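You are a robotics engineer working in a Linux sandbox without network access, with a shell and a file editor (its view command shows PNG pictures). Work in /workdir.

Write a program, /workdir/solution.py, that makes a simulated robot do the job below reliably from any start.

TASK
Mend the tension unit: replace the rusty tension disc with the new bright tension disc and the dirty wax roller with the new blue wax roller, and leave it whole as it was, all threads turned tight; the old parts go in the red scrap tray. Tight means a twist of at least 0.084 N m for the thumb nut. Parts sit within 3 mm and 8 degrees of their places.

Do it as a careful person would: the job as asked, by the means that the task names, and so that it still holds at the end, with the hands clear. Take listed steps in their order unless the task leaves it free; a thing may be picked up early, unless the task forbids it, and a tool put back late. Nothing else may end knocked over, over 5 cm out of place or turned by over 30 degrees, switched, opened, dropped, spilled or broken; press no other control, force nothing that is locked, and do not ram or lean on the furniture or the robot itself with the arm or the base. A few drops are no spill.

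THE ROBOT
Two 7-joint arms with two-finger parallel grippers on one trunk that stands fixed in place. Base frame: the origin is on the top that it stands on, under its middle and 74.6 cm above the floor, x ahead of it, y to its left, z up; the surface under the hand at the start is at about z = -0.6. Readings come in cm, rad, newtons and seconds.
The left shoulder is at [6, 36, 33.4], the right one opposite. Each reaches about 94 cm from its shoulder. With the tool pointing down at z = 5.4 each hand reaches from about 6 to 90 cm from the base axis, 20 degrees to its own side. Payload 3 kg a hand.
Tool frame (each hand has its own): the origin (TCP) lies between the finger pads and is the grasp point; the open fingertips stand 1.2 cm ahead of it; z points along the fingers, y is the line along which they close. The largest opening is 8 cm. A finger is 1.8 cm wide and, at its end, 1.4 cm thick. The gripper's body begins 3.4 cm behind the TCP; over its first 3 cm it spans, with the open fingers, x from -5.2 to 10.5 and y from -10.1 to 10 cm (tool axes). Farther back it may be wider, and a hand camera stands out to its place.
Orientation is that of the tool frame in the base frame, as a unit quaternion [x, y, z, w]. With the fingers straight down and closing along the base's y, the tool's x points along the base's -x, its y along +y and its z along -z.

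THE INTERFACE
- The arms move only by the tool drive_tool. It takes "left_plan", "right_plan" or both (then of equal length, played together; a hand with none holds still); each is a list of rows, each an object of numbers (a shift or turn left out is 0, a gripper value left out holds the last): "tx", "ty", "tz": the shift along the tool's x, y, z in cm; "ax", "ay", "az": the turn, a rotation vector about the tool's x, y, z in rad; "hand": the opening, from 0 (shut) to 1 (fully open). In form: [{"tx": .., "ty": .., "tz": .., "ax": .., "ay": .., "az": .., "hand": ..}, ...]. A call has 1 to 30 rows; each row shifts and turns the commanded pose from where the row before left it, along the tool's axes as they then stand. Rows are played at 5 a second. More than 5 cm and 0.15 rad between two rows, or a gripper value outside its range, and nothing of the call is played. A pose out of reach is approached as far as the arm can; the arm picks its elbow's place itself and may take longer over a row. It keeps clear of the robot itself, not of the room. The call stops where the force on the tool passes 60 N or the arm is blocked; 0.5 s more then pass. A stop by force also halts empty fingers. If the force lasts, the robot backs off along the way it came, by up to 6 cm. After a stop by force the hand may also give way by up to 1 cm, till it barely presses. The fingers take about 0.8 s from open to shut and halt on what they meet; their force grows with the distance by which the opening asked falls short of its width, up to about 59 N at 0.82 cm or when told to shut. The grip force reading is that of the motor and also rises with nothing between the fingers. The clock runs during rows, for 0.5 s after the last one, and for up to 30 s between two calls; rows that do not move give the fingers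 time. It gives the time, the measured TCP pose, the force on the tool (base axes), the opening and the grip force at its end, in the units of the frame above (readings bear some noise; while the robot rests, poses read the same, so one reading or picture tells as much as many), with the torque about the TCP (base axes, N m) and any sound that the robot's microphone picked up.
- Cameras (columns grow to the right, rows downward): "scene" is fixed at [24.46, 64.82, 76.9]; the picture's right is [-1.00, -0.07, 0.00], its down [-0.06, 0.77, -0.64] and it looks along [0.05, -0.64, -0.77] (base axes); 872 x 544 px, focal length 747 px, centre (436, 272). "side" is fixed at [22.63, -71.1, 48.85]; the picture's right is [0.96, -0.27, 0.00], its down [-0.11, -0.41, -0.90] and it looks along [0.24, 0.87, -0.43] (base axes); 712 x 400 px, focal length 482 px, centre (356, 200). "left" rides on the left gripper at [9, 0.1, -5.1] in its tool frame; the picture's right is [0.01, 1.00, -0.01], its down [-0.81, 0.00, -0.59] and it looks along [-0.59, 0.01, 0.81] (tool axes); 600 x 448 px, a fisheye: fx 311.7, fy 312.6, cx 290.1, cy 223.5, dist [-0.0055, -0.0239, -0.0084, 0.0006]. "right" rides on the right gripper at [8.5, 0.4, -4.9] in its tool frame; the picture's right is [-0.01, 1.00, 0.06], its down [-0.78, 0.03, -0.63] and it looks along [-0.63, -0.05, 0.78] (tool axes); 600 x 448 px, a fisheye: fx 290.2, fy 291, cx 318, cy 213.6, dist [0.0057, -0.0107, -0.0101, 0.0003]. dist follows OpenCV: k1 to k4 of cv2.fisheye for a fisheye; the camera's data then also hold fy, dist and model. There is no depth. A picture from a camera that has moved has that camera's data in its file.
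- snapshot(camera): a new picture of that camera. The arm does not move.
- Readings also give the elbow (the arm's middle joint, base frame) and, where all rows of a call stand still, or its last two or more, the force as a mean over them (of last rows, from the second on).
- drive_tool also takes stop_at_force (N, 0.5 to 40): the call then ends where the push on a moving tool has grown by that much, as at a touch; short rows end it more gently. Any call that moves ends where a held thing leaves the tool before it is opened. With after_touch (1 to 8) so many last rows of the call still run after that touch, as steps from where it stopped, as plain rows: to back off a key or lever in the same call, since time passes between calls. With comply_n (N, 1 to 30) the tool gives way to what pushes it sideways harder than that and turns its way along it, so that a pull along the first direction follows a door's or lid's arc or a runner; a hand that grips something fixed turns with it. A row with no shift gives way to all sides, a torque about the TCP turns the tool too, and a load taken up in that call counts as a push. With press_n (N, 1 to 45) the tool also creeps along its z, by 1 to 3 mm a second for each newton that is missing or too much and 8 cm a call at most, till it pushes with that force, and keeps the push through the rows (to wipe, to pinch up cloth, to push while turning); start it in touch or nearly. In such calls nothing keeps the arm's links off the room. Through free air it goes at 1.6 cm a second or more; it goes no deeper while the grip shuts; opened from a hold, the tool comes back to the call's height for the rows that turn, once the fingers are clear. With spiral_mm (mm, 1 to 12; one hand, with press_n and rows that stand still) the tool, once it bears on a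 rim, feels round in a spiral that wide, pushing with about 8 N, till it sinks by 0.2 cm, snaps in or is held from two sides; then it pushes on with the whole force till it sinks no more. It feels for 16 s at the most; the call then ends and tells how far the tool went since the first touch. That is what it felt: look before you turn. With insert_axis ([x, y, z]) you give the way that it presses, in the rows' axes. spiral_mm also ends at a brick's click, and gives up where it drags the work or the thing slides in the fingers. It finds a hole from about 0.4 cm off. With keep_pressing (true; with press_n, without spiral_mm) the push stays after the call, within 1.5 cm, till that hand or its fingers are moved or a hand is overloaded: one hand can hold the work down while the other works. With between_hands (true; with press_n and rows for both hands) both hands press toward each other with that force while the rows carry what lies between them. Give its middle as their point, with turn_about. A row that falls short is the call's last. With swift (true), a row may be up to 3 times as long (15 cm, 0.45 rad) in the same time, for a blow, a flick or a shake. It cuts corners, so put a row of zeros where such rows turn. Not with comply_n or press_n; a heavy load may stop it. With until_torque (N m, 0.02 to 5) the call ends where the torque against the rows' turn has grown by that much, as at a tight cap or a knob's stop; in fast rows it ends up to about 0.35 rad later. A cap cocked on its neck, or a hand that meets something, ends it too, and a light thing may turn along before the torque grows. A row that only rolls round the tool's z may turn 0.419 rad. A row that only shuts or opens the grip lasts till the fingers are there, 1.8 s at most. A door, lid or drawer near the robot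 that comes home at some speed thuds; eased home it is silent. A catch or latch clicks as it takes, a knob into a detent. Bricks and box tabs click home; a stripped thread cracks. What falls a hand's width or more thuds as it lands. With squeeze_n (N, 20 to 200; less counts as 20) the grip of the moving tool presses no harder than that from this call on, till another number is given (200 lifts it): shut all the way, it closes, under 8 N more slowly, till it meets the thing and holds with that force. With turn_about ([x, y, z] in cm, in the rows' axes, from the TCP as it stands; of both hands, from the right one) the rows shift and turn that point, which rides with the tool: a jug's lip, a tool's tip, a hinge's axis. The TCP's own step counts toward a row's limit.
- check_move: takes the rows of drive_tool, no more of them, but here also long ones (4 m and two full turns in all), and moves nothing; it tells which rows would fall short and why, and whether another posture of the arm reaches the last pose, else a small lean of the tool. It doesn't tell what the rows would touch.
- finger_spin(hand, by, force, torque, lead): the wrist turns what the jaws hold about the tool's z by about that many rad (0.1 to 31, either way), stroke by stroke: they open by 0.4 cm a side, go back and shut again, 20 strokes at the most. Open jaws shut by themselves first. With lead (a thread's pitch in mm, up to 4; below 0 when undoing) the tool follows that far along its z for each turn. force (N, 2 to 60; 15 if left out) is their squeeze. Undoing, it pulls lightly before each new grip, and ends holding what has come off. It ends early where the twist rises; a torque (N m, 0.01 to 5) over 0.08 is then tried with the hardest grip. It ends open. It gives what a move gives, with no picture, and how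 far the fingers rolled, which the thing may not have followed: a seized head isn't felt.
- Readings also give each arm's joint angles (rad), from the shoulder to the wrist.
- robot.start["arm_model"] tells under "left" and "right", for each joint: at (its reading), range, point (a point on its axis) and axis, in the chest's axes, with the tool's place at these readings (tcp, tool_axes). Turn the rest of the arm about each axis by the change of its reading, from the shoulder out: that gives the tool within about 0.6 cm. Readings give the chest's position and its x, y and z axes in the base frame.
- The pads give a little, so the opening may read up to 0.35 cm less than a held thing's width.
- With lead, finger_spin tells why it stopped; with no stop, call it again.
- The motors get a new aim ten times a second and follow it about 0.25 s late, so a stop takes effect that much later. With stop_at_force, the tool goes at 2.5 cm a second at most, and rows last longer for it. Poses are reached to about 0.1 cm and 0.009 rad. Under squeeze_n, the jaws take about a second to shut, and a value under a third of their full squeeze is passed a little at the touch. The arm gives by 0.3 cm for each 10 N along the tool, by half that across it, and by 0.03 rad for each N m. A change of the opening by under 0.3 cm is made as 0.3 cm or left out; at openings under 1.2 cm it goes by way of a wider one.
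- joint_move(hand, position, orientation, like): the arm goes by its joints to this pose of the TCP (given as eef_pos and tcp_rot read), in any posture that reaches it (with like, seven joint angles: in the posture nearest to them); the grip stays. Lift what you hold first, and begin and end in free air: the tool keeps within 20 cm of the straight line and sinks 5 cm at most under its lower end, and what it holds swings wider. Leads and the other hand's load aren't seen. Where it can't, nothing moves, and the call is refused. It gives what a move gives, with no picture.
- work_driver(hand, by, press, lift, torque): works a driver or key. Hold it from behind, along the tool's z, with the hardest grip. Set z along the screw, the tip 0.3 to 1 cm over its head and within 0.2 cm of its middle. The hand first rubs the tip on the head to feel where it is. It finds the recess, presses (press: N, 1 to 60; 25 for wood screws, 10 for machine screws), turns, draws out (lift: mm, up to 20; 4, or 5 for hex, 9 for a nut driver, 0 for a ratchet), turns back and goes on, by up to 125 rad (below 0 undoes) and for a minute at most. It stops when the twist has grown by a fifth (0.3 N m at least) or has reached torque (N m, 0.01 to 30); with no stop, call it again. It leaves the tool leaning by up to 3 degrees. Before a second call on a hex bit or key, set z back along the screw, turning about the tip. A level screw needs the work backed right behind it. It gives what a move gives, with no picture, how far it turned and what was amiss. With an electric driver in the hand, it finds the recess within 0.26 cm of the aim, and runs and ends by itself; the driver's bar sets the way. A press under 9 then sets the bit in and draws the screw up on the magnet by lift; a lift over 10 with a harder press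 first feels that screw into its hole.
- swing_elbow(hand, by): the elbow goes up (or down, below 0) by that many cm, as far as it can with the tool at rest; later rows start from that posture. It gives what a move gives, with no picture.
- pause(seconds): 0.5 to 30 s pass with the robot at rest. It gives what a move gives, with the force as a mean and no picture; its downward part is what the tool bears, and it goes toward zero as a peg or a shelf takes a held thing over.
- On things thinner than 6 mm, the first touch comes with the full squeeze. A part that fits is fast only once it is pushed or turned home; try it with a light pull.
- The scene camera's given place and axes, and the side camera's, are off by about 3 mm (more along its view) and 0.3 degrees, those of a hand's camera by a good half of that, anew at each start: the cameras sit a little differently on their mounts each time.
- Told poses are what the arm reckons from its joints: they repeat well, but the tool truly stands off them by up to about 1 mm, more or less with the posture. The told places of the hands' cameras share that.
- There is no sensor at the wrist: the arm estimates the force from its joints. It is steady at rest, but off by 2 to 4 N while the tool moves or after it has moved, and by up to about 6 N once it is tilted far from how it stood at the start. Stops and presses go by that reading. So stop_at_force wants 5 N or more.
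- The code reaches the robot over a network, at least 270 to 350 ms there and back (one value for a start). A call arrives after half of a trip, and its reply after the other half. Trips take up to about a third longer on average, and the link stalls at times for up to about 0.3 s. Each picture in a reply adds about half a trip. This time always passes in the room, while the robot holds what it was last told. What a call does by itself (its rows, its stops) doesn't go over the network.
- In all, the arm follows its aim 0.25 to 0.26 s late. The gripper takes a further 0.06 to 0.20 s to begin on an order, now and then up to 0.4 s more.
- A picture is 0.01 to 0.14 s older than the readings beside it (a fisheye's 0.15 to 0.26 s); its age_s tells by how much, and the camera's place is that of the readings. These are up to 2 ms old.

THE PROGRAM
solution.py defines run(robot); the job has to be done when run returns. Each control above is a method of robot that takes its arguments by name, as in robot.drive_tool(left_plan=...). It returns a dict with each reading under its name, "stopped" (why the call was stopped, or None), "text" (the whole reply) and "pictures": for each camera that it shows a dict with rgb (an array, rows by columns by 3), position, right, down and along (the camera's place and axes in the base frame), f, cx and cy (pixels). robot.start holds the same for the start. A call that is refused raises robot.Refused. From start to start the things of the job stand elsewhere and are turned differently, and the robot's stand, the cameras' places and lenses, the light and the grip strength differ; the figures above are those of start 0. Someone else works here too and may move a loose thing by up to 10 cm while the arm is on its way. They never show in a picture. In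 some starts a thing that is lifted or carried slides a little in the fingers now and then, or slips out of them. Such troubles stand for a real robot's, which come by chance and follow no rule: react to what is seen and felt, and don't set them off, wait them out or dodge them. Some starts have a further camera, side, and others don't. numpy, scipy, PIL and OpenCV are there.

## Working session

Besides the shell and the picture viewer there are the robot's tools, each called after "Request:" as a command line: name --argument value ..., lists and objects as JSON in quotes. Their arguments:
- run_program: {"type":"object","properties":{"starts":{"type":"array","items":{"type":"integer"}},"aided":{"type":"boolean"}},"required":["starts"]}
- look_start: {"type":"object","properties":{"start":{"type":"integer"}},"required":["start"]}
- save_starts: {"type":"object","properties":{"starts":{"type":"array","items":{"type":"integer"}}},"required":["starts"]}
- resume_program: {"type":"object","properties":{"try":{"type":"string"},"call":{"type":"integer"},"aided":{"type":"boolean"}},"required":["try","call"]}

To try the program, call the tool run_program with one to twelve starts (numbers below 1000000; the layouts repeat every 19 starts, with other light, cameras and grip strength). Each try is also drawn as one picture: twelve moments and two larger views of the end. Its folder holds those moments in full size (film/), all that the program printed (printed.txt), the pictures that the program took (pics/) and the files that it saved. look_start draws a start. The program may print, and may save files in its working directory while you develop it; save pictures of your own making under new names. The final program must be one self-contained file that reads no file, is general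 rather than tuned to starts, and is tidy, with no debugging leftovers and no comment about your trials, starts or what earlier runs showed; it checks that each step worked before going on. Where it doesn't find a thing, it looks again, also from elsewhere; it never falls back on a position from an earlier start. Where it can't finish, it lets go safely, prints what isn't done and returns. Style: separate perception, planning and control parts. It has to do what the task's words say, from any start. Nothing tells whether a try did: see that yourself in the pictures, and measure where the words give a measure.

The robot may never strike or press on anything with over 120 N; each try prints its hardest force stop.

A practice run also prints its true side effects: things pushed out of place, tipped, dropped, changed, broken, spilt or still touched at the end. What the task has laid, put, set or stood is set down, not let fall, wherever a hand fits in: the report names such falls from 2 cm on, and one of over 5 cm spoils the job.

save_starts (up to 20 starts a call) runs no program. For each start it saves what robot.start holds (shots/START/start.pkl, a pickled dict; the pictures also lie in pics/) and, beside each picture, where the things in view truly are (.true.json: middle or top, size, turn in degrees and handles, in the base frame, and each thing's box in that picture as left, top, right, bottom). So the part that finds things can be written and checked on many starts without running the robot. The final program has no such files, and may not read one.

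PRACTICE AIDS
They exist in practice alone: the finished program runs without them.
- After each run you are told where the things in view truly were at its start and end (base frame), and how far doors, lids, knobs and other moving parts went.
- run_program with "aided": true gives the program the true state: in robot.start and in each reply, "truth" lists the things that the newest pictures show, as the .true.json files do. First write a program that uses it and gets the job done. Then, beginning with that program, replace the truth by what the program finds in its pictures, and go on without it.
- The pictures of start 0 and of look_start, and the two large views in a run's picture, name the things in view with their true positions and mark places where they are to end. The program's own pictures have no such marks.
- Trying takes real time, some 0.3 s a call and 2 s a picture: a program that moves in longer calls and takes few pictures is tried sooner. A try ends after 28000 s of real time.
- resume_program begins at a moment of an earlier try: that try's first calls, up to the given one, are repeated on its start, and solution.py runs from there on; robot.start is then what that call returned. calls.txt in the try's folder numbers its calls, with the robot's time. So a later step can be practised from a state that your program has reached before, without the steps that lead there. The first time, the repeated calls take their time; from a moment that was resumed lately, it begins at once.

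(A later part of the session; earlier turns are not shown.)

View /workdir/v/m0.png

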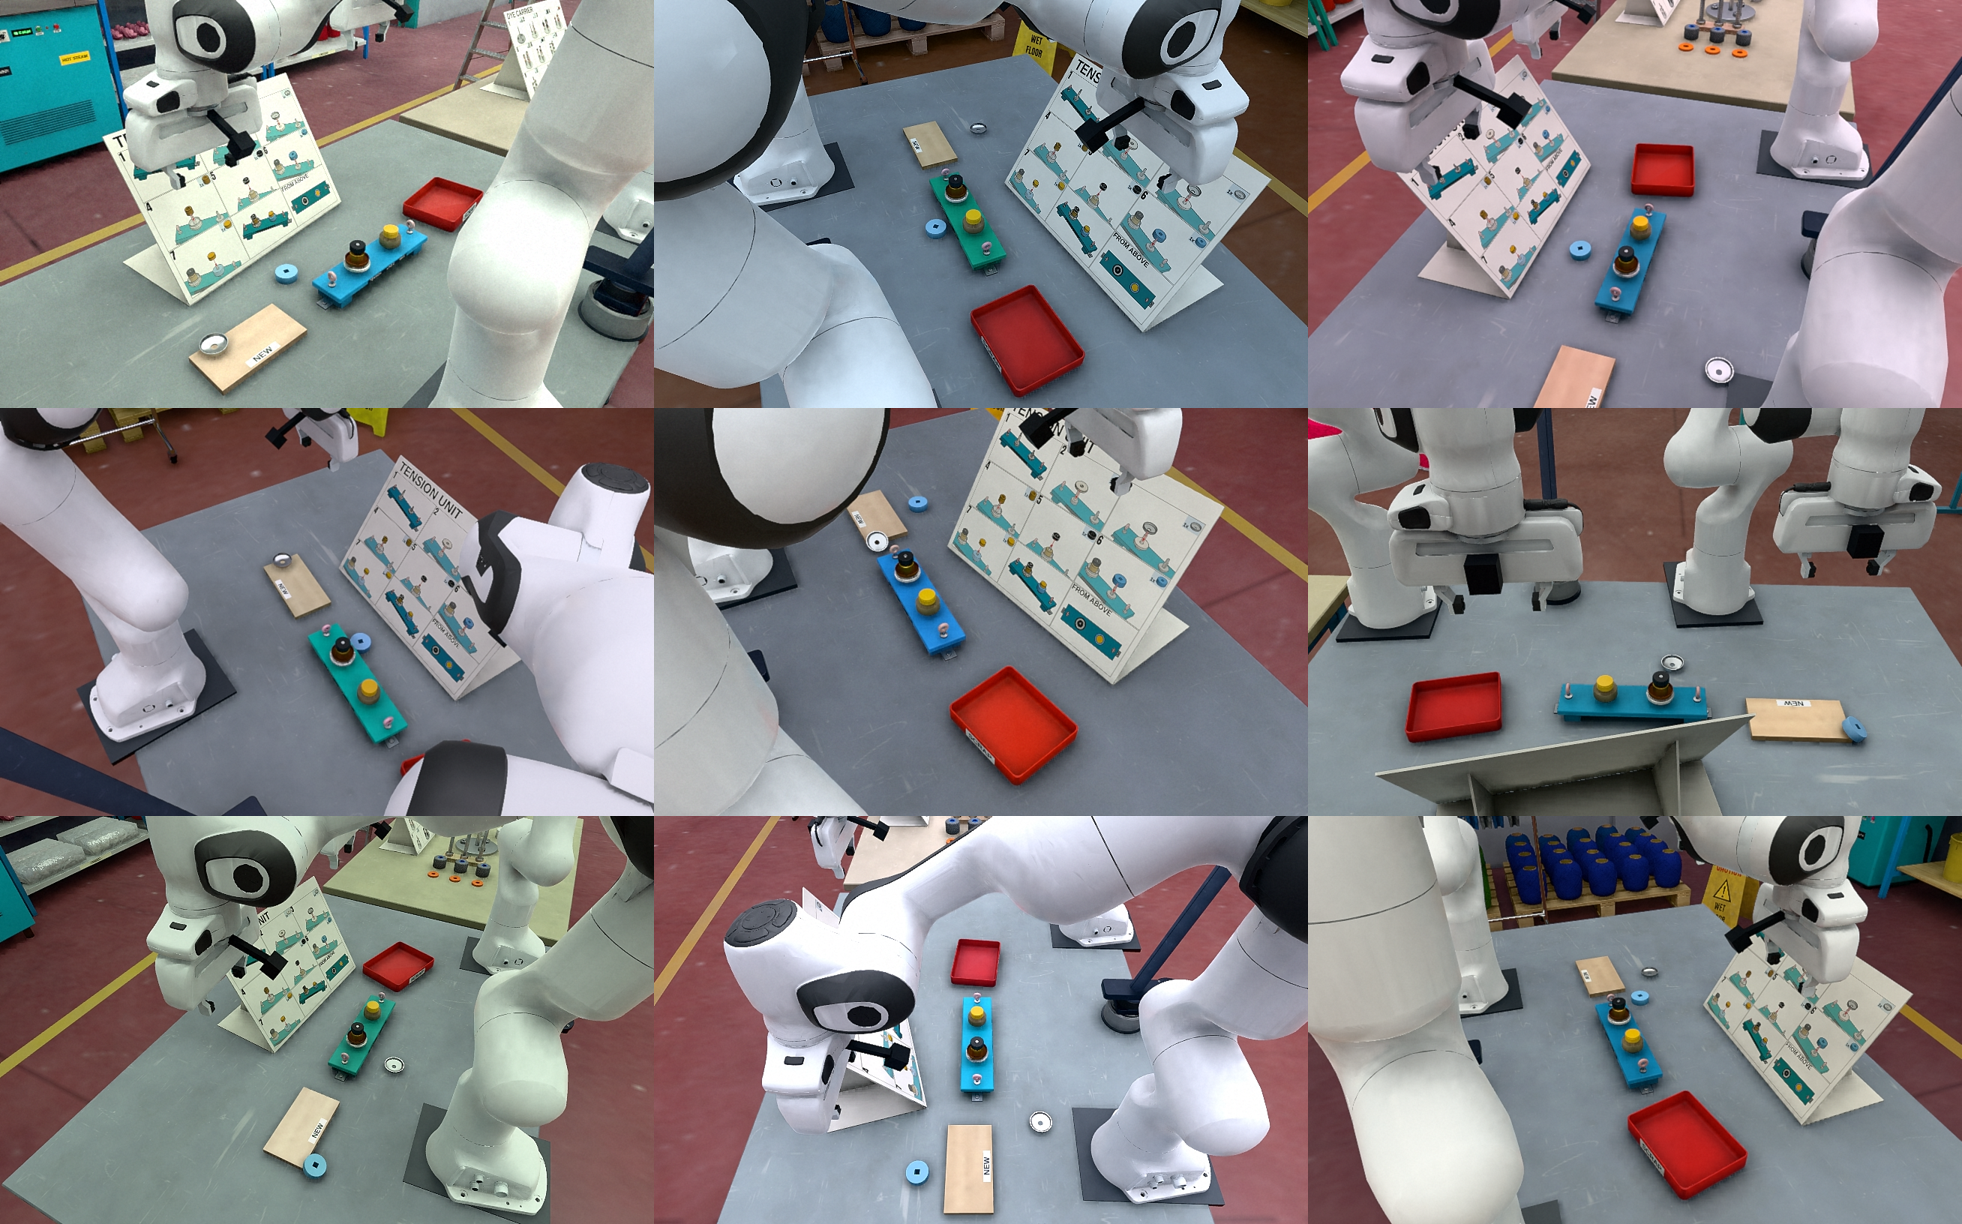

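View /workdir/v/m1.png

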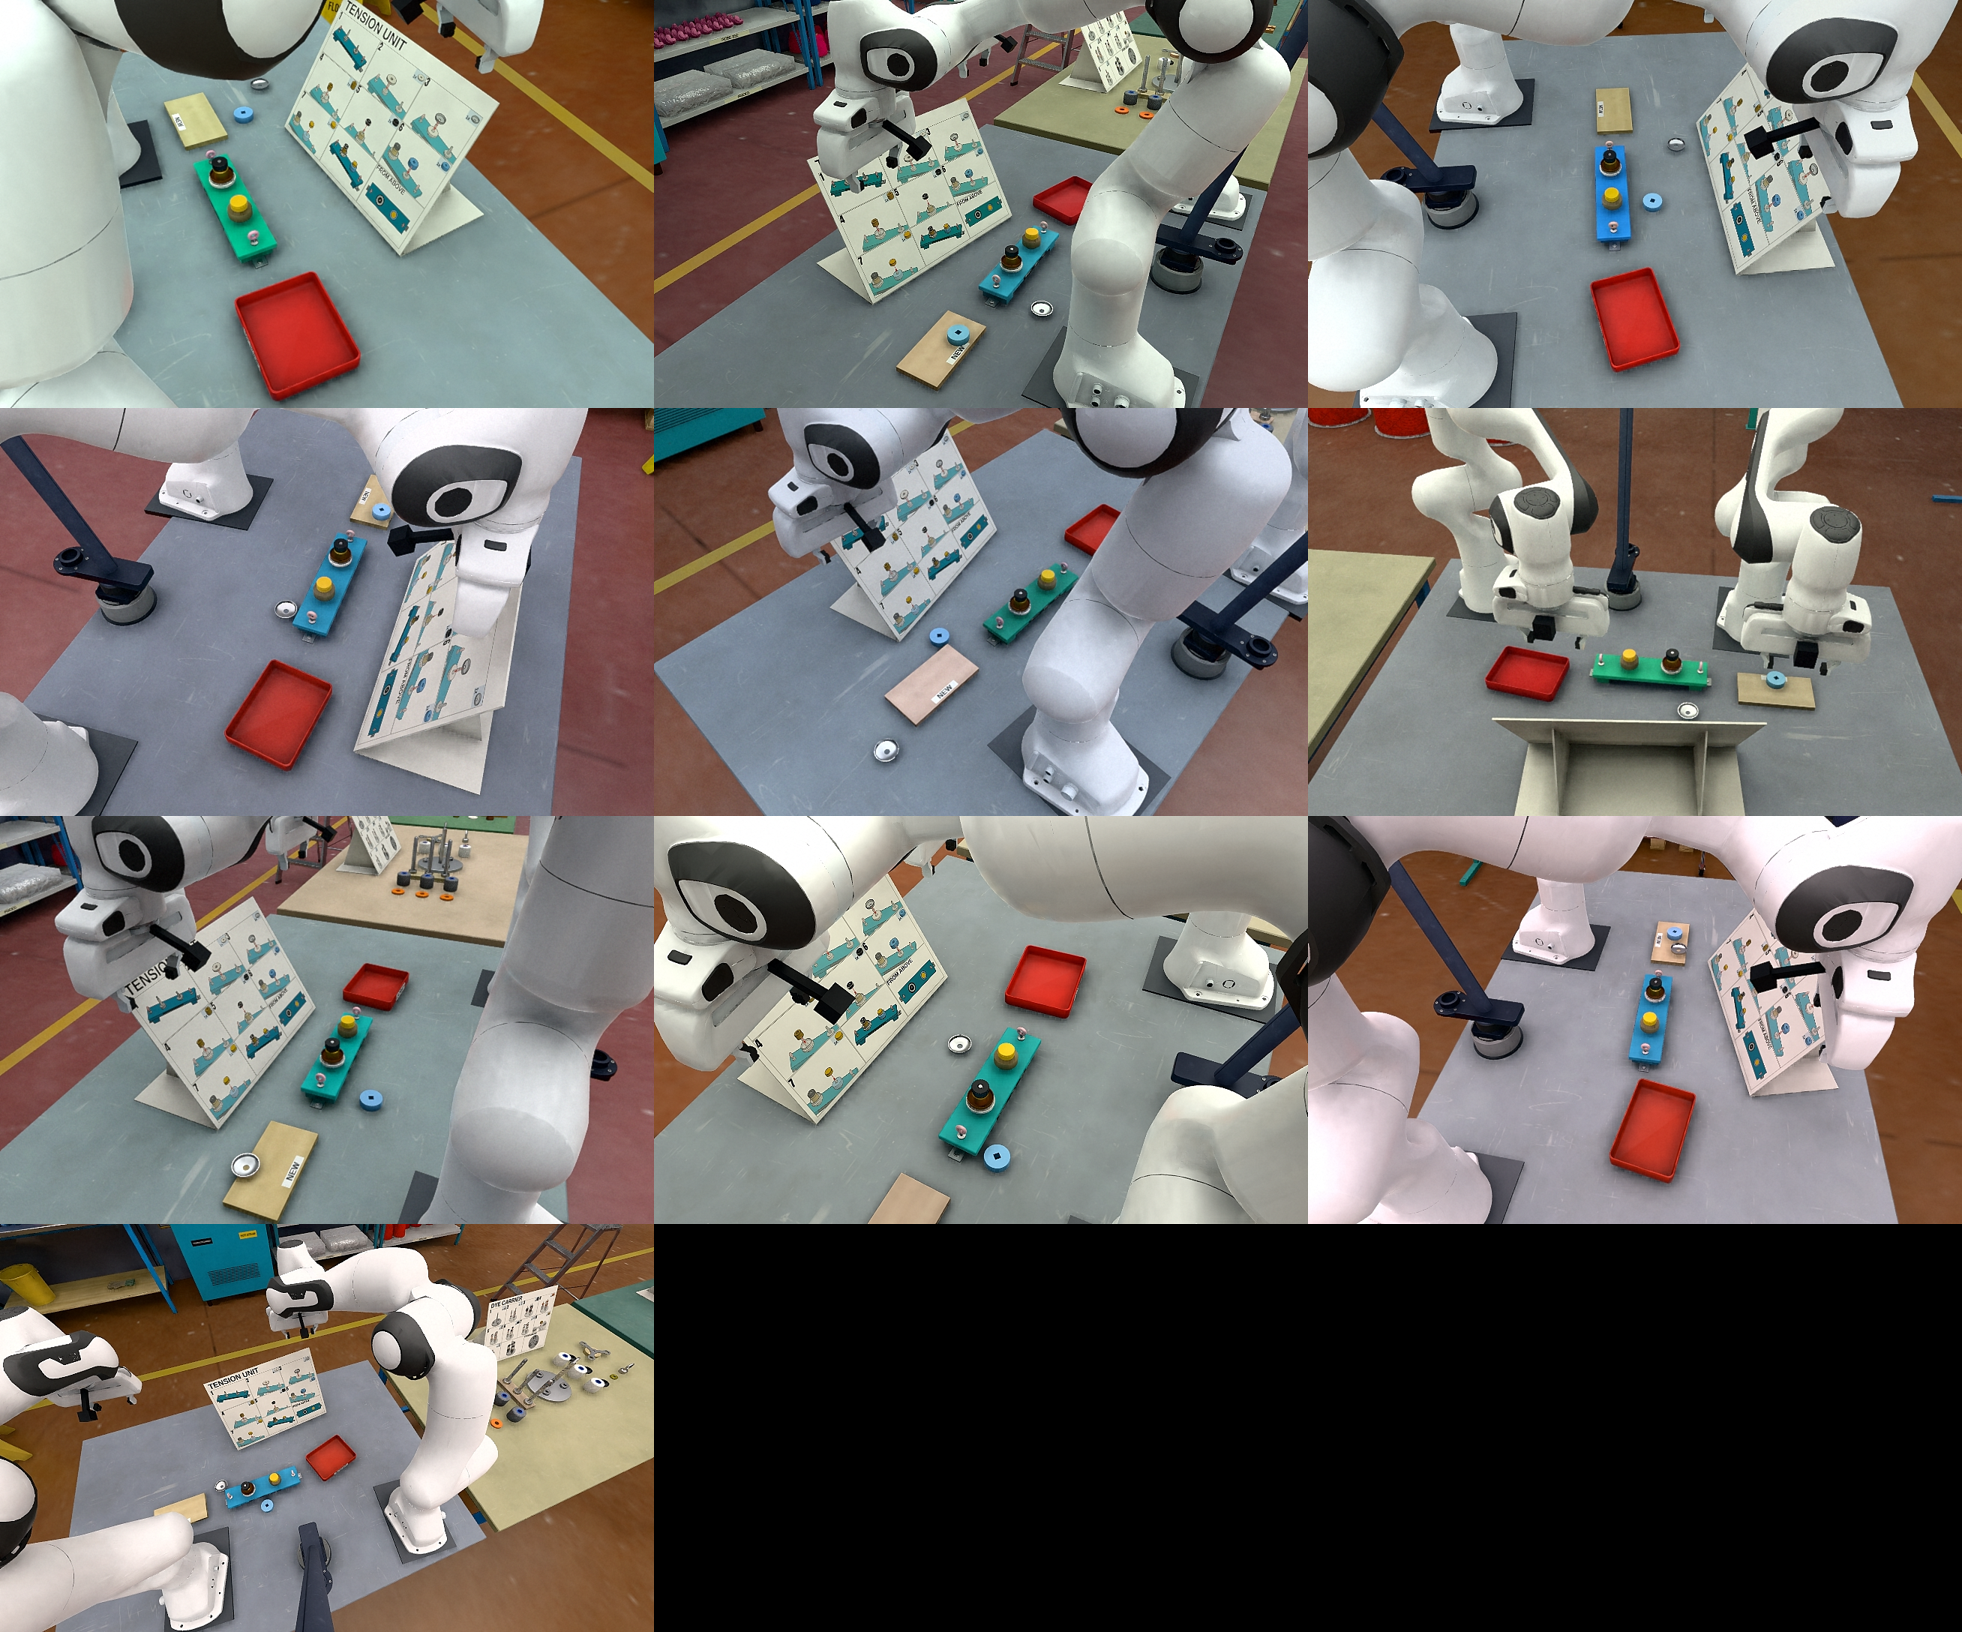

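```bash
mkdir -p /workdir/dev && cd /workdir && cat > dev/base.py <<'EOF'
import numpy as np, pickle, time
from scipy.spatial.transform import Rotation as Rot

DOWN = np.array([[-1.,0,0],[0,1,0],[0,0,-1]])
def down(yaw, pitch=0.0):
    """tool down, camera looking along heading yaw; pitch>0 tilts the fingers toward the heading"""
    return Rot.from_euler('z', yaw).as_matrix() @ Rot.from_euler('y', -pitch).as_matrix() @ DOWN

class Bot:
    def __init__(s, robot):
        s.r = robot; s.last = robot.start; s.n=0; s.truth={}
        s.note(robot.start)
    def note(s, rep):
        for t in rep.get('truth', []) or []:
            if isinstance(t, dict): s.truth[t['name']] = t
    def call(s, name, verbose=False, **kw):
        rep = getattr(s.r, name)(**kw); s.n+=1
        if 'left_eef_pos' in rep: s.last = rep
        s.note(rep)
        if verbose: print('#',s.n,name, {k:v for k,v in kw.items() if 'plan' not in k}, '\n', rep['text'], list(rep.get('pictures',{})))
        return rep
    def pose(s, h):
        return np.array(s.last[h+'_eef_pos']), Rot.from_quat(s.last[h+'_tcp_rot']).as_matrix()
    def brief(s,h,tag=''):
        L=s.last
        print('#',s.n,tag,'t',L['time_s'],'p',L[h+'_eef_pos'],'q',L[h+'_tcp_rot'],'F',L[h+'_wrist_force'],'T',L[h+'_ft_torque'],'w',L[h+'_gripper_width'],'g',L[h+'_grasp_force'],'stop',L['stopped'], {k:v for k,v in L.items() if 'sound' in k})
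    def rows(s, p0,R0,p,R,step=4.0,turn=0.13,hand=None):
        rv = Rot.from_matrix(R0.T@R).as_rotvec()
        n = max(1,int(np.ceil(max(np.linalg.norm(p-p0)/step, np.linalg.norm(rv)/turn))))
        out=[]
        for i in range(n):
            Ri = R0@Rot.from_rotvec(rv*i/n).as_matrix()
            d = Ri.T@(p-p0)/n
            row=dict(zip(('tx','ty','tz','ax','ay','az'), map(float,(*d,*(rv/n)))))
            if hand is not None: row['hand']=hand
            out.append(row)
        return out
    def move(s,h,p=None,R=None,step=4.0,turn=0.13,hand=None,tail=0,verbose=False,**kw):
        p0,R0=s.pose(h)
        p=p0 if p is None else np.array(p,float); R=R0 if R is None else R
        rows=s.rows(p0,R0,p,R,step,turn,hand)+[{}]*tail
        for i in range(0,len(rows),30):
            rep=s.call('drive_tool',verbose,**{h+'_plan':rows[i:i+30]},**kw)
            if rep['stopped']: break
        s.brief(h,'move->%s'%np.round(p,2))
        return rep
    def grip(s,h,w,verbose=False,**kw):
        rep=s.call('drive_tool',verbose,**{h+'_plan':[{'hand':w/8.0},{},{}]},**kw); s.brief(h,'grip %.2f'%w); return rep
    def snap(s,c):
        rep=s.call('snapshot',camera=c); print('#',s.n,'snap',c); return rep['pictures'][c]
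EOF
cat dev/base.py > solution.py; cat >> solution.py <<'EOF'
def run(robot):
    b=Bot(robot)
    print(robot.start.get('truth'))
    T=b.truth
    nut=np.array(T['thumb nut']['centre']); cap=np.array(T['retaining cap']['centre'])
    b.move('right',[45,-30,33],down(0),verbose=True)
    rep=b.move('left',[38,14,30],down(0,0.5),verbose=True)
    print(list(rep.keys()))
    rep=b.call('snapshot',True,camera='left'); print(list(rep.keys()))
    b.move('left',[42,3,20],down(0.2,0.3)); b.snap('left')
    b.move('left',[35,14,25],down(0,-0.4)); b.snap('left')
    b.move('left',nut+[0,0,6],down(-0.8)); b.snap('left')
    b.move('left',nut+[0,0,2.5],down(0)); b.snap('left')
    b.move('left',cap+[0,0,4],down(0)); b.snap('left')
    b.move('left',cap+[0,0,0],down(0)); b.snap('left')
    b.move('left',cap+[0,0,10],down(0))
    d=np.array(T['bright tension disc']['centre'])
    b.move('left',d+[0,0,15],down(0))
    b.move('left',d+[0,0,8],down(-1.5)); b.snap('left')
    b.move('left',[35,35,25],down(0))
    b.move('right',cap+[0,-3,12],down(1.2,0.7)); b.snap('right')
    b.move('right',nut+[0,-1,3],down(0.7,0.5)); b.snap('right')
    b.snap('scene')
EOF
```

```text
(no output)
```

Request:
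run_program --starts '[0]' --aided true

```text
start 0: the program ran to its end; ended at 38 s after 25 calls; force stops 0; side effects: none; picture: runs/002_start0/film.png
truly, at the start (base frame, cm): bed disc middle [25.2, 17.2, 4.0], turned -84.0 degrees; bright tension disc middle [30.7, 27.4, -0.1], turned 121.0 degrees; tension weight middle [25.2, 17.2, 5.5], turned -84.0 degrees; blue wax roller middle [19.0, 12.2, 0.2], turned -160.0 degrees; thumb nut middle [25.2, 17.2, 7.6], turned -84.0 degrees; retaining cap middle [26.2, 7.6, 6.2], turned -84.0 degrees; rusty tension disc middle [25.2, 17.2, 4.8], turned -84.0 degrees; dirty wax roller middle [26.2, 7.6, 4.4], turned -84.0 degrees; scrap top [30.8, -14.3, -0.2], turned -67.0 degrees; leaflet middle [57.1, 2.9, 12.0], turned -78.0 degrees
truly, at the end (base frame, cm): bed disc middle [25.2, 17.2, 4.0], turned -84.0 degrees; bright tension disc middle [30.7, 27.4, -0.1], turned 121.0 degrees; tension weight middle [25.2, 17.2, 5.5], turned -84.0 degrees; blue wax roller middle [19.0, 12.2, 0.2], turned -160.0 degrees; thumb nut middle [25.2, 17.2, 7.6], turned -84.0 degrees; retaining cap middle [26.2, 7.6, 6.2], turned -84.0 degrees; rusty tension disc middle [25.2, 17.2, 4.8], turned -84.0 degrees; dirty wax roller middle [26.2, 7.6, 4.4], turned -84.0 degrees; scrap top [30.8, -14.3, -0.2], turned -67.0 degrees; red scrap tray middle [30.8, -14.3, 0.8], turned -67.0 degrees; leaflet middle [57.1, 2.9, 12.0], turned -78.0 degrees
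e_s', 'left_eef_pos', 'left_tcp_rot', 'left_wrist_force', 'left_ft_torque', 'left_gripper_width', 'left_grasp_force', 'left_joint angles', 'left_elbow', 'right_eef_pos', 'right_tcp_rot', 'right_wrist_force', 'right_ft_torque', 'right_gripper_width', 'right_grasp_force', 'right_joint angles', 'right_elbow', "left joints allow a turn about the tool's z of", 'chest position', 'chest axes', 'truth', 'pictures']
# 3 snapshot {'camera': 'left'} 
 taken ['left']
['stopped', 'text', 'taken', 'truth', 'pictures']
# 4 move->[42.  3. 20.] t 7.7 p [41.87, 2.93, 20.04] q [-0.097, 0.984, 0.016, 0.149] F [1.5, 0.7, 1.0] T [0.03, 0.18, -0.09] w 8.0 g 0.1 stop None {}
# 5 snap left
# 6 move->[35. 14. 25.] t 10.5 p [35.14, 14.03, 25.0] q [0.004, 0.98, -0.004, -0.201] F [0.3, 0.0, 0.4] T [-0.13, -0.09, 0.13] w 8.0 g 0.0 stop None {}
# 7 snap left
# 8 move->[25.2 17.2 13.6] t 13.7 p [25.17, 17.34, 13.59] q [0.389, 0.921, 0.002, -0.002] F [-0.1, -1.4, 0.0] T [0.06, -0.03, 0.07] w 8.0 g 0.1 stop None {}
# 9 snap left
# 10 move->[25.2 17.2 10.1] t 16.4 p [25.22, 17.13, 10.09] q [-0.001, 1.0, 0.001, 0.002] F [-0.3, -0.3, 0.9] T [0.04, -0.02, 0.03] w 8.0 g 0.1 stop None {}
# 11 snap left
# 12 move->[26.2  7.6 10.2] t 18.4 p [26.18, 7.58, 10.17] q [0.0, 1.0, 0.002, 0.0] F [-0.4, 0.0, 0.4] T [0.0, -0.07, -0.09] w 8.0 g 0.1 stop None {}
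# 13 snap left
# 14 move->[26.2  7.6  6.2] t 20.0 p [26.2, 7.58, 6.24] q [0.002, 1.0, -0.003, 0.0] F [-0.5, -0.5, 0.3] T [0.09, -0.05, 0.09] w 8.0 g 0.1 stop None {}
# 15 snap left
# 16 move->[26.2  7.6 16.2] t 21.9 p [26.19, 7.59, 16.19] q [-0.003, 1.0, -0.002, 0.001] F [-0.9, -0.2, -0.3] T [0.01, -0.12, 0.02] w 8.0 g 0.0 stop None {}
# 17 move->[30.7 27.4 14.9] t 24.1 p [30.85, 27.53, 14.99] q [0.001, 1.0, 0.002, -0.002] F [-0.1, -0.7, 0.6] T [0.06, -0.09, 0.04] w 8.0 g 0.1 stop None {}
# 18 move->[30.7 27.4  7.9] t 27.4 p [30.62, 27.25, 7.9] q [0.683, 0.731, 0.0, -0.001] F [-0.6, 0.0, 1.0] T [-0.03, -0.14, 0.09] w 8.0 g 0.1 stop None {}
# 19 snap left
# 20 move->[35. 35. 25.] t 31.1 p [34.94, 35.11, 24.99] q [-0.004, 1.0, 0.0, 0.0] F [-0.5, -0.2, 1.1] T [-0.03, -0.05, -0.04] w 8.0 g 0.2 stop None {}
# 21 move->[26.2  4.6 18.2] t 34.2 p [26.17, 4.65, 18.1] q [-0.531, 0.776, 0.19, 0.283] F [1.4, 1.3, 1.5] T [-0.18, 0.19, 0.11] w 8.0 g 0.0 stop None {}
# 22 snap right
# 23 move->[25.2 16.2 10.6] t 36.5 p [25.14, 16.2, 10.72] q [-0.332, 0.91, 0.086, 0.232] F [1.4, 2.2, 0.6] T [-0.19, 0.21, 0.06] w 8.0 g 0.1 stop None {}
# 24 snap right
# 25 snap scene
```

```bash
cd /workdir; ls runs runs/002_start0 runs/002_start0/*/; cat runs/002_start0/calls.txt | cut -c1-200; head -c 6000 runs/002_start0/printed.txt
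```

```text
runs:
002_start0

runs/002_start0:
calls.txt
film
film.png
pics
printed.txt
solution.py

runs/002_start0/film/:
00_0s.png
01_6s.png
02_6s.png
03_11s.png
04_16s.png
05_22s.png
06_22s.png
07_27s.png
08_34s.png
09_37s.png
10_37s.png
11_38s.png

runs/002_start0/pics/:
000_left.json
000_left.png
000_right.json
000_right.png
000_scene.json
000_scene.png
000_side.json
000_side.png
004_left.json
004_left.png
006_left.json
006_left.png
008_left.json
008_left.png
011_left.json
011_left.png
014_left.json
014_left.png
016_left.json
016_left.png
018_left.json
018_left.png
024_left.json
024_left.png
028_right.json
028_right.png
030_right.json
030_right.png
031_scene.json
031_scene.png
1 3.3 s drive_tool
2 5.6 s drive_tool
3 5.9 s snapshot
4 7.7 s drive_tool
5 8.1 s snapshot
6 10.5 s drive_tool
7 10.9 s snapshot
8 13.7 s drive_tool
9 14.0 s snapshot
10 16.4 s drive_tool
11 16.8 s snapshot
12 18.4 s drive_tool
13 18.8 s snapshot
14 20.0 s drive_tool
15 20.3 s snapshot
16 21.9 s drive_tool
17 24.1 s drive_tool
18 27.4 s drive_tool
19 27.7 s snapshot
20 31.1 s drive_tool
21 34.2 s drive_tool
22 34.5 s snapshot
23 36.5 s drive_tool
24 36.8 s snapshot
25 37.3 s snapshot
[{'name': 'bed disc', 'centre': [25.2, 17.2, 4.0], 'size': [4.8, 4.8, 0.7], 'yaw': -84.0, 'tilt': 0, 'foot_top_z': [3.6, 4.3]}, {'name': 'bright tension disc', 'centre': [30.7, 27.4, -0.1], 'size': [4.4, 4.4, 1.0], 'yaw': 121.0, 'tilt': 0, 'foot_top_z': [-0.6, 0.4]}, {'name': 'tension weight', 'centre': [25.2, 17.2, 5.5], 'size': [2.7, 2.7, 2.0], 'yaw': -84.0, 'tilt': 0, 'foot_top_z': [4.5, 6.5]}, {'name': 'blue wax roller', 'centre': [19.0, 12.2, 0.2], 'size': [4.2, 4.2, 1.5], 'yaw': -160.0, 'tilt': 0, 'foot_top_z': [-0.6, 0.9]}, {'name': 'thumb nut', 'centre': [25.2, 17.2, 7.6], 'size': [2.8, 2.8, 1.2], 'yaw':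 -84.0, 'tilt': 0, 'foot_top_z': [7.0, 8.2]}, {'name': 'retaining cap', 'centre': [26.2, 7.6, 6.2], 'size': [2.9, 2.9, 1.3], 'yaw': -84.0, 'tilt': 0, 'foot_top_z': [5.5, 6.9]}, {'name': 'rusty tension disc', 'centre': [25.2, 17.2, 4.8], 'size': [4.4, 4.4, 1.0], 'yaw': -84.0, 'tilt': 0, 'foot_top_z': [4.3, 5.3]}, {'name': 'dirty wax roller', 'centre': [26.2, 7.6, 4.4], 'size': [4.2, 4.2, 1.5], 'yaw': -84.0, 'tilt': 0, 'foot_top_z': [3.6, 5.2]}, {'name': 'scrap', 'top': [30.8, -14.3, -0.2], 'size': [15.6, 11.6], 'yaw': -67.0}, {'name': 'leaflet', 'centre': [57.1, 2.9, 12.0], 'size': [39.9, 18.3, 25.2], 'yaw': -78.0, 'tilt': 0, 'foot_top_z': [-0.6, 24.6]}]
# 1 drive_tool {} 
 time_s: 3.3
left_eef_pos: [49.28, 36.19, 31.18]
left_tcp_rot: [0.0, 1.0, 0.0, 0.0]
left_wrist_force: [0.6, -0.3, -0.2]
left_ft_torque: [0.11, -0.05, 0.01]
left_gripper_width: 8.0
left_grasp_force: 0.0
left_joint angles: [-0.021, -0.323, 0.014, 2.471, 0.005, 0.993, -0.009]
left_elbow: [3.8, 35.79, 65.99]
right_eef_pos: [45.03, -30.04, 33.03]
right_tcp_rot: [0.0, 1.0, 0.0, 0.001]
right_wrist_force: [1.6, 0.6, 1.0]
right_ft_torque: [-0.06, 0.21, -0.06]
right_gripper_width: 8.0
right_grasp_force: 0.2
right_joint angles: [0.232, -0.468, -0.075, 2.55, -0.038, 1.059, 0.183]
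right_elbow: [-0.59, -38.21, 65.28]
right joints allow a turn about the tool's z of: [2.793, -4.712]
chest position: [0.01, 0.01, 33.39]
chest axes: [[1.0, 0.0, 0.0], [0.0, 1.0, 0.0], [0.0, 0.0, 1.0]] []
# 1 move->[ 45. -30.  33.] t 3.3 p [45.03, -30.04, 33.03] q [0.0, 1.0, 0.0, 0.001] F [1.6, 0.6, 1.0] T [-0.06, 0.21, -0.06] w 8.0 g 0.2 stop None {}
# 2 drive_tool {} 
 time_s: 5.6
left_eef_pos: [37.92, 13.97, 30.02]
left_tcp_rot: [-0.003, 0.969, 0.002, 0.249]
left_wrist_force: [1.0, 0.1, 0.3]
left_ft_torque: [0.09, -0.03, -0.19]
left_gripper_width: 8.0
left_grasp_force: 0.1
left_joint angles: [0.185, -0.721, 0.569, 2.901, 0.091, 0.483, 0.641]
left_elbow: [-10.19, 34.52, 61.69]
right_eef_pos: [45.01, -30.04, 33.01]
right_tcp_rot: [0.0, 1.0, 0.0, 0.0]
right_wrist_force: [1.6, 0.6, 1.0]
right_ft_torque: [-0.07, 0.21, -0.06]
right_gripper_width: 8.0
right_grasp_force: 0.0
right_joint angles: [0.232, -0.468, -0.075, 2.55, -0.038, 1.059, 0.183]
right_elbow: [-0.59, -38.21, 65.28]
left joints allow a turn about the tool's z of: [5.061, -2.094]
chest position: [0.01, 0.01, 33.39]
chest axes: [[1.0, 0.0, 0.0], [0.0, 1.0, 0.0], [0.0, 0.0, 1.0]] []
# 2 move->[38. 14. 30.] t 5.6 p [37.92, 13.97, 30.02] q [-0.003, 0.969, 0.002, 0.249] F [1.0, 0.1, 0.3] T [0.09, -0.03, -0.19] w 8.0 g 0.1 stop None {}
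['stopped', 'text', 'time_s', 'left_eef_pos', 'left_tcp_rot', 'left_wrist_force', 'left_ft_torque', 'left_gripper_width', 'left_grasp_force', 'left_joint angles', 'left_elbow', 'right_eef_pos', 'right_tcp_rot', 'right_wrist_force', 'right_ft_torque', 'right_gripper_width', 'right_grasp_force', 'right_joint angles', 'right_elbow', "left joints allow a turn about the tool's z of", 'chest position', 'chest axes', 'truth', 'pictures']
# 3 snapshot {'camera': 'left'} 
 taken ['left']
['stopped', 'text', 'taken', 'truth', 'pictures']
# 4 move->[42.  3. 20.] t 7.7 p [41.87, 2.93, 20.04] q [-0.097, 0.984, 0.016, 0.149] F [1.5, 0.7, 1.0] T [0.03, 0.18, -0.09] w 8.0 g 0.1 stop None {}
# 5 snap left
# 6 move->[35. 14. 25.] t 10.5 p [35.14, 14.03, 25.0] q [0.004, 0.98, -0.004, -0.201] F [0.3, 0.0, 0.4] T [-0.13, -0.09, 0.13] w 8.0 g 0.0 stop None {}
# 7 snap left
# 8 move->[25.2 17.2 13.6] t 13.7 p [25.17, 17.34, 13.59] q [0.389, 0.921, 0.002, -0.002] F [-0.1, -1.4, 0.0] T [0.06, -0.03, 0.07] w 8.0 g 0.1 stop None {}
# 9 snap left
# 10 move->[25.2 17.2 10.1] t 16.4 p [25.22, 17.13, 10.09] q [-0.001, 1.0, 0.001, 0.002] F [-0.3, -0.3, 0.9] T [0.04, -0.02, 0.03] w 8.0 g 0.1 stop None {}
# 11 snap left
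# 12 move->[26.2  7.6 10.2] t 18.4 p [26.18, 7.58, 10.17] q [0.0, 1.0, 0.002, 0.0] F [-0.4, 0.0, 0.4] T [0.0, -0.07, -0.09] w 8.0 g 0.1 stop None {}
# 13 snap left
# 14 move->[26.2  7.6  6.2] t 20.0 p [26.2, 7.58, 6.24] q [0.002, 1.0, -0.003, 0.0] F [-0.5, -0.5, 0.3] T [0.09, -0.05, 0.09] w 8.0 g 0.1 stop None {}
# 15 snap left
# 16 move->[26.2  7.6 16.2] t 21.9 p [26.19, 7.59, 16.19] q [-0.003, 1.0, -0.002, 0.001] F [-0.9, -0.2, -0.3] T [0.01, -0.12, 0.02] w 8.0 g 0.0 stop None {}
# 17 move->[30.7 27.4 14.9] t 24.1 p [30.85, 27.53, 14.99] q [0.001, 1.0, 0.002, -0.002] F [-0.1, -0.7, 0.6] T [0.06, -0.09, 0.04] w 8.0 g 0.1 stop None {}
# 18 move->[30.7 27.4  7.9] t 27.4 p [30.62, 27.25, 7.9] q [0.683, 0.731, 0.0, -0.001] F [-0.6, 0.0, 1.0] T [-0.03, -0.14, 0.09] w 8.0 g 0.1 stop None {}
# 19 snap left
# 20 move->[35. 35. 25.] t 31.1 p [34.94, 35.11, 24.99] q [-0.004, 1.0, 0.0, 0.0] F [-0.5, -0.2, 1.1] T [-0.03, -0.05, -0.04] w 8.0 g 0.2 stop None {}
# 21 move->[26.2  4.6 18.2] t 34.2 p [26.17, 4.65, 18.1] q [-0.531, 0.776, 0.19, 0.283] F [1.4, 1.3, 1.5] T [-0.18, 0.19, 0.11] w 8.0 g 0.0 stop None {}
# 22 snap right
# 23 move->[25.2 16.2 10.6] t 36.5 p [25.14, 16.2, 10.72] q [-0.332, 0.91, 0.086, 0.232] F [1.4, 2.2, 0.6] T [-0.19, 0.21, 0.06] w 8.0 g 0.1 stop None {}
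# 24 snap right
# 25 snap scene
```

View /workdir/runs/002_start0/film.png

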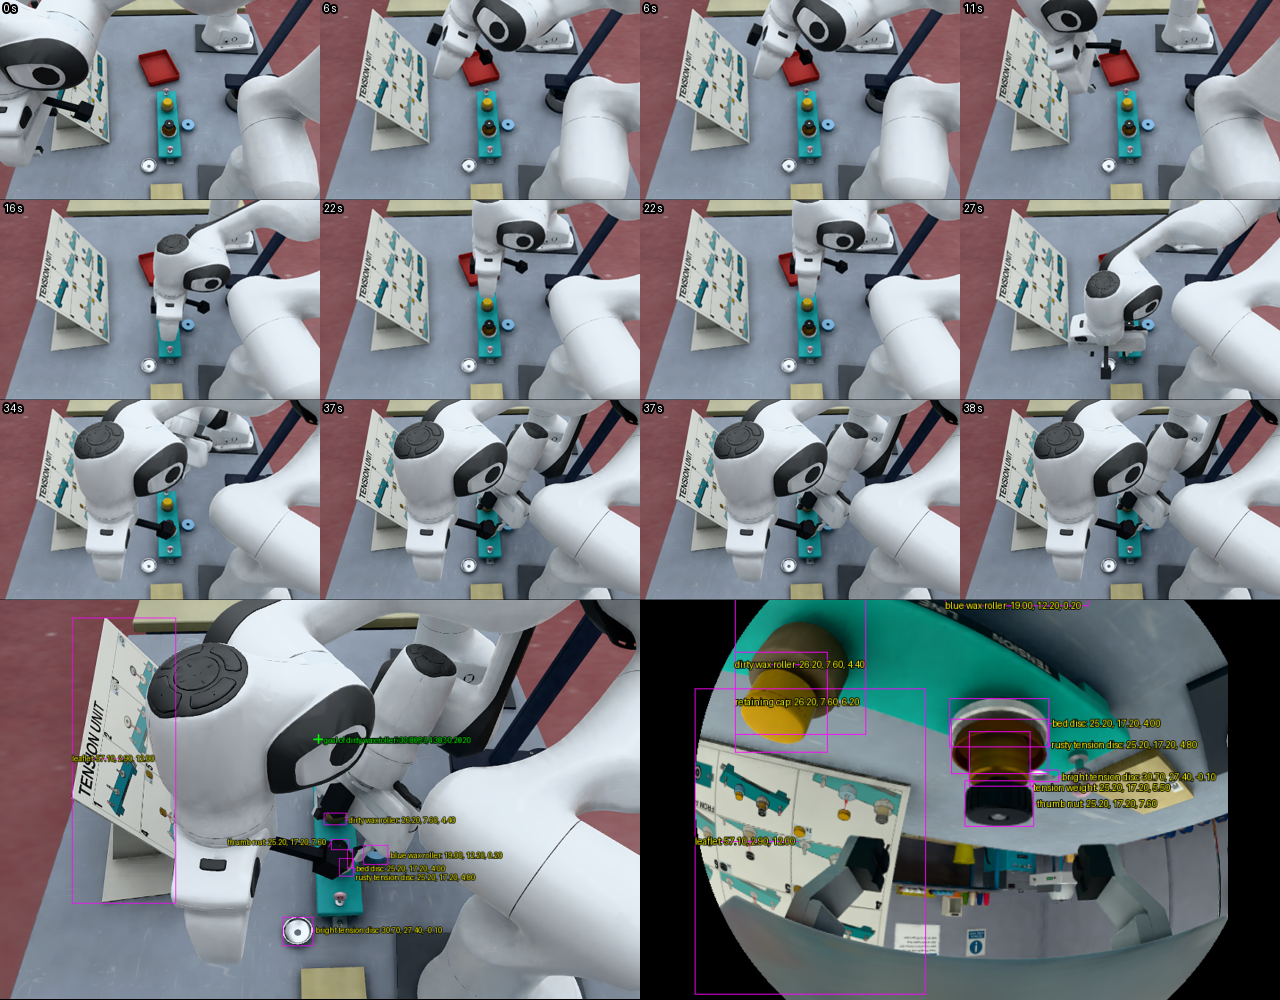

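```bash
cd /workdir && cat > dev/mont.py <<'EOF'
import sys,glob,os
from PIL import Image, ImageDraw
# usage: mont.py out cols scale files...
out,cols,sc=sys.argv[1],int(sys.argv[2]),float(sys.argv[3]); fs=sys.argv[4:]
ims=[]
for f in fs:
    im=Image.open(f).convert('RGB')
    if ('left' in f or 'right' in f) and '/pics/' in f: im=im.rotate(180)
    im=im.resize((int(im.width*sc),int(im.height*sc)),Image.LANCZOS)
    d=ImageDraw.Draw(im); t='/'.join(f.split('/')[-3:]).replace('pics/',''); d.rectangle([0,0,6*len(t)+4,12],fill=(0,0,0)); d.text((2,0),t,fill=(255,255,0)); ims.append(im)
W=max(i.width for i in ims);H=max(i.height for i in ims)
M=Image.new('RGB',(W*cols,H*((len(ims)+cols-1)//cols)))
for k,i in enumerate(ims): M.paste(i,((k%cols)*W,(k//cols)*H))
M.save(out)
EOF
P=runs/002_start0/pics; python3 dev/mont.py v/a.png 2 1.6 $P/004_left.png $P/006_left.png $P/008_left.png $P/011_left.png;  python3 dev/mont.py v/b.png 2 1.6 $P/014_left.png $P/018_left.png $P/024_left.png $P/028_right.png; cat $P/018_left.json
```

```text
{"position": [17.31, 7.83, 11.28], "right": [-0.0038, 1.0, 0.0051], "down": [0.8064, 0.0001, 0.5913], "along": [0.5913, 0.0063, -0.8064], "f": 311.7, "cx": 290.1, "cy": 223.5, "fy": 312.6, "dist": [-0.0055, -0.0239, -0.0084, 0.0006], "model": "fisheye", "age_s": 0.183}
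```

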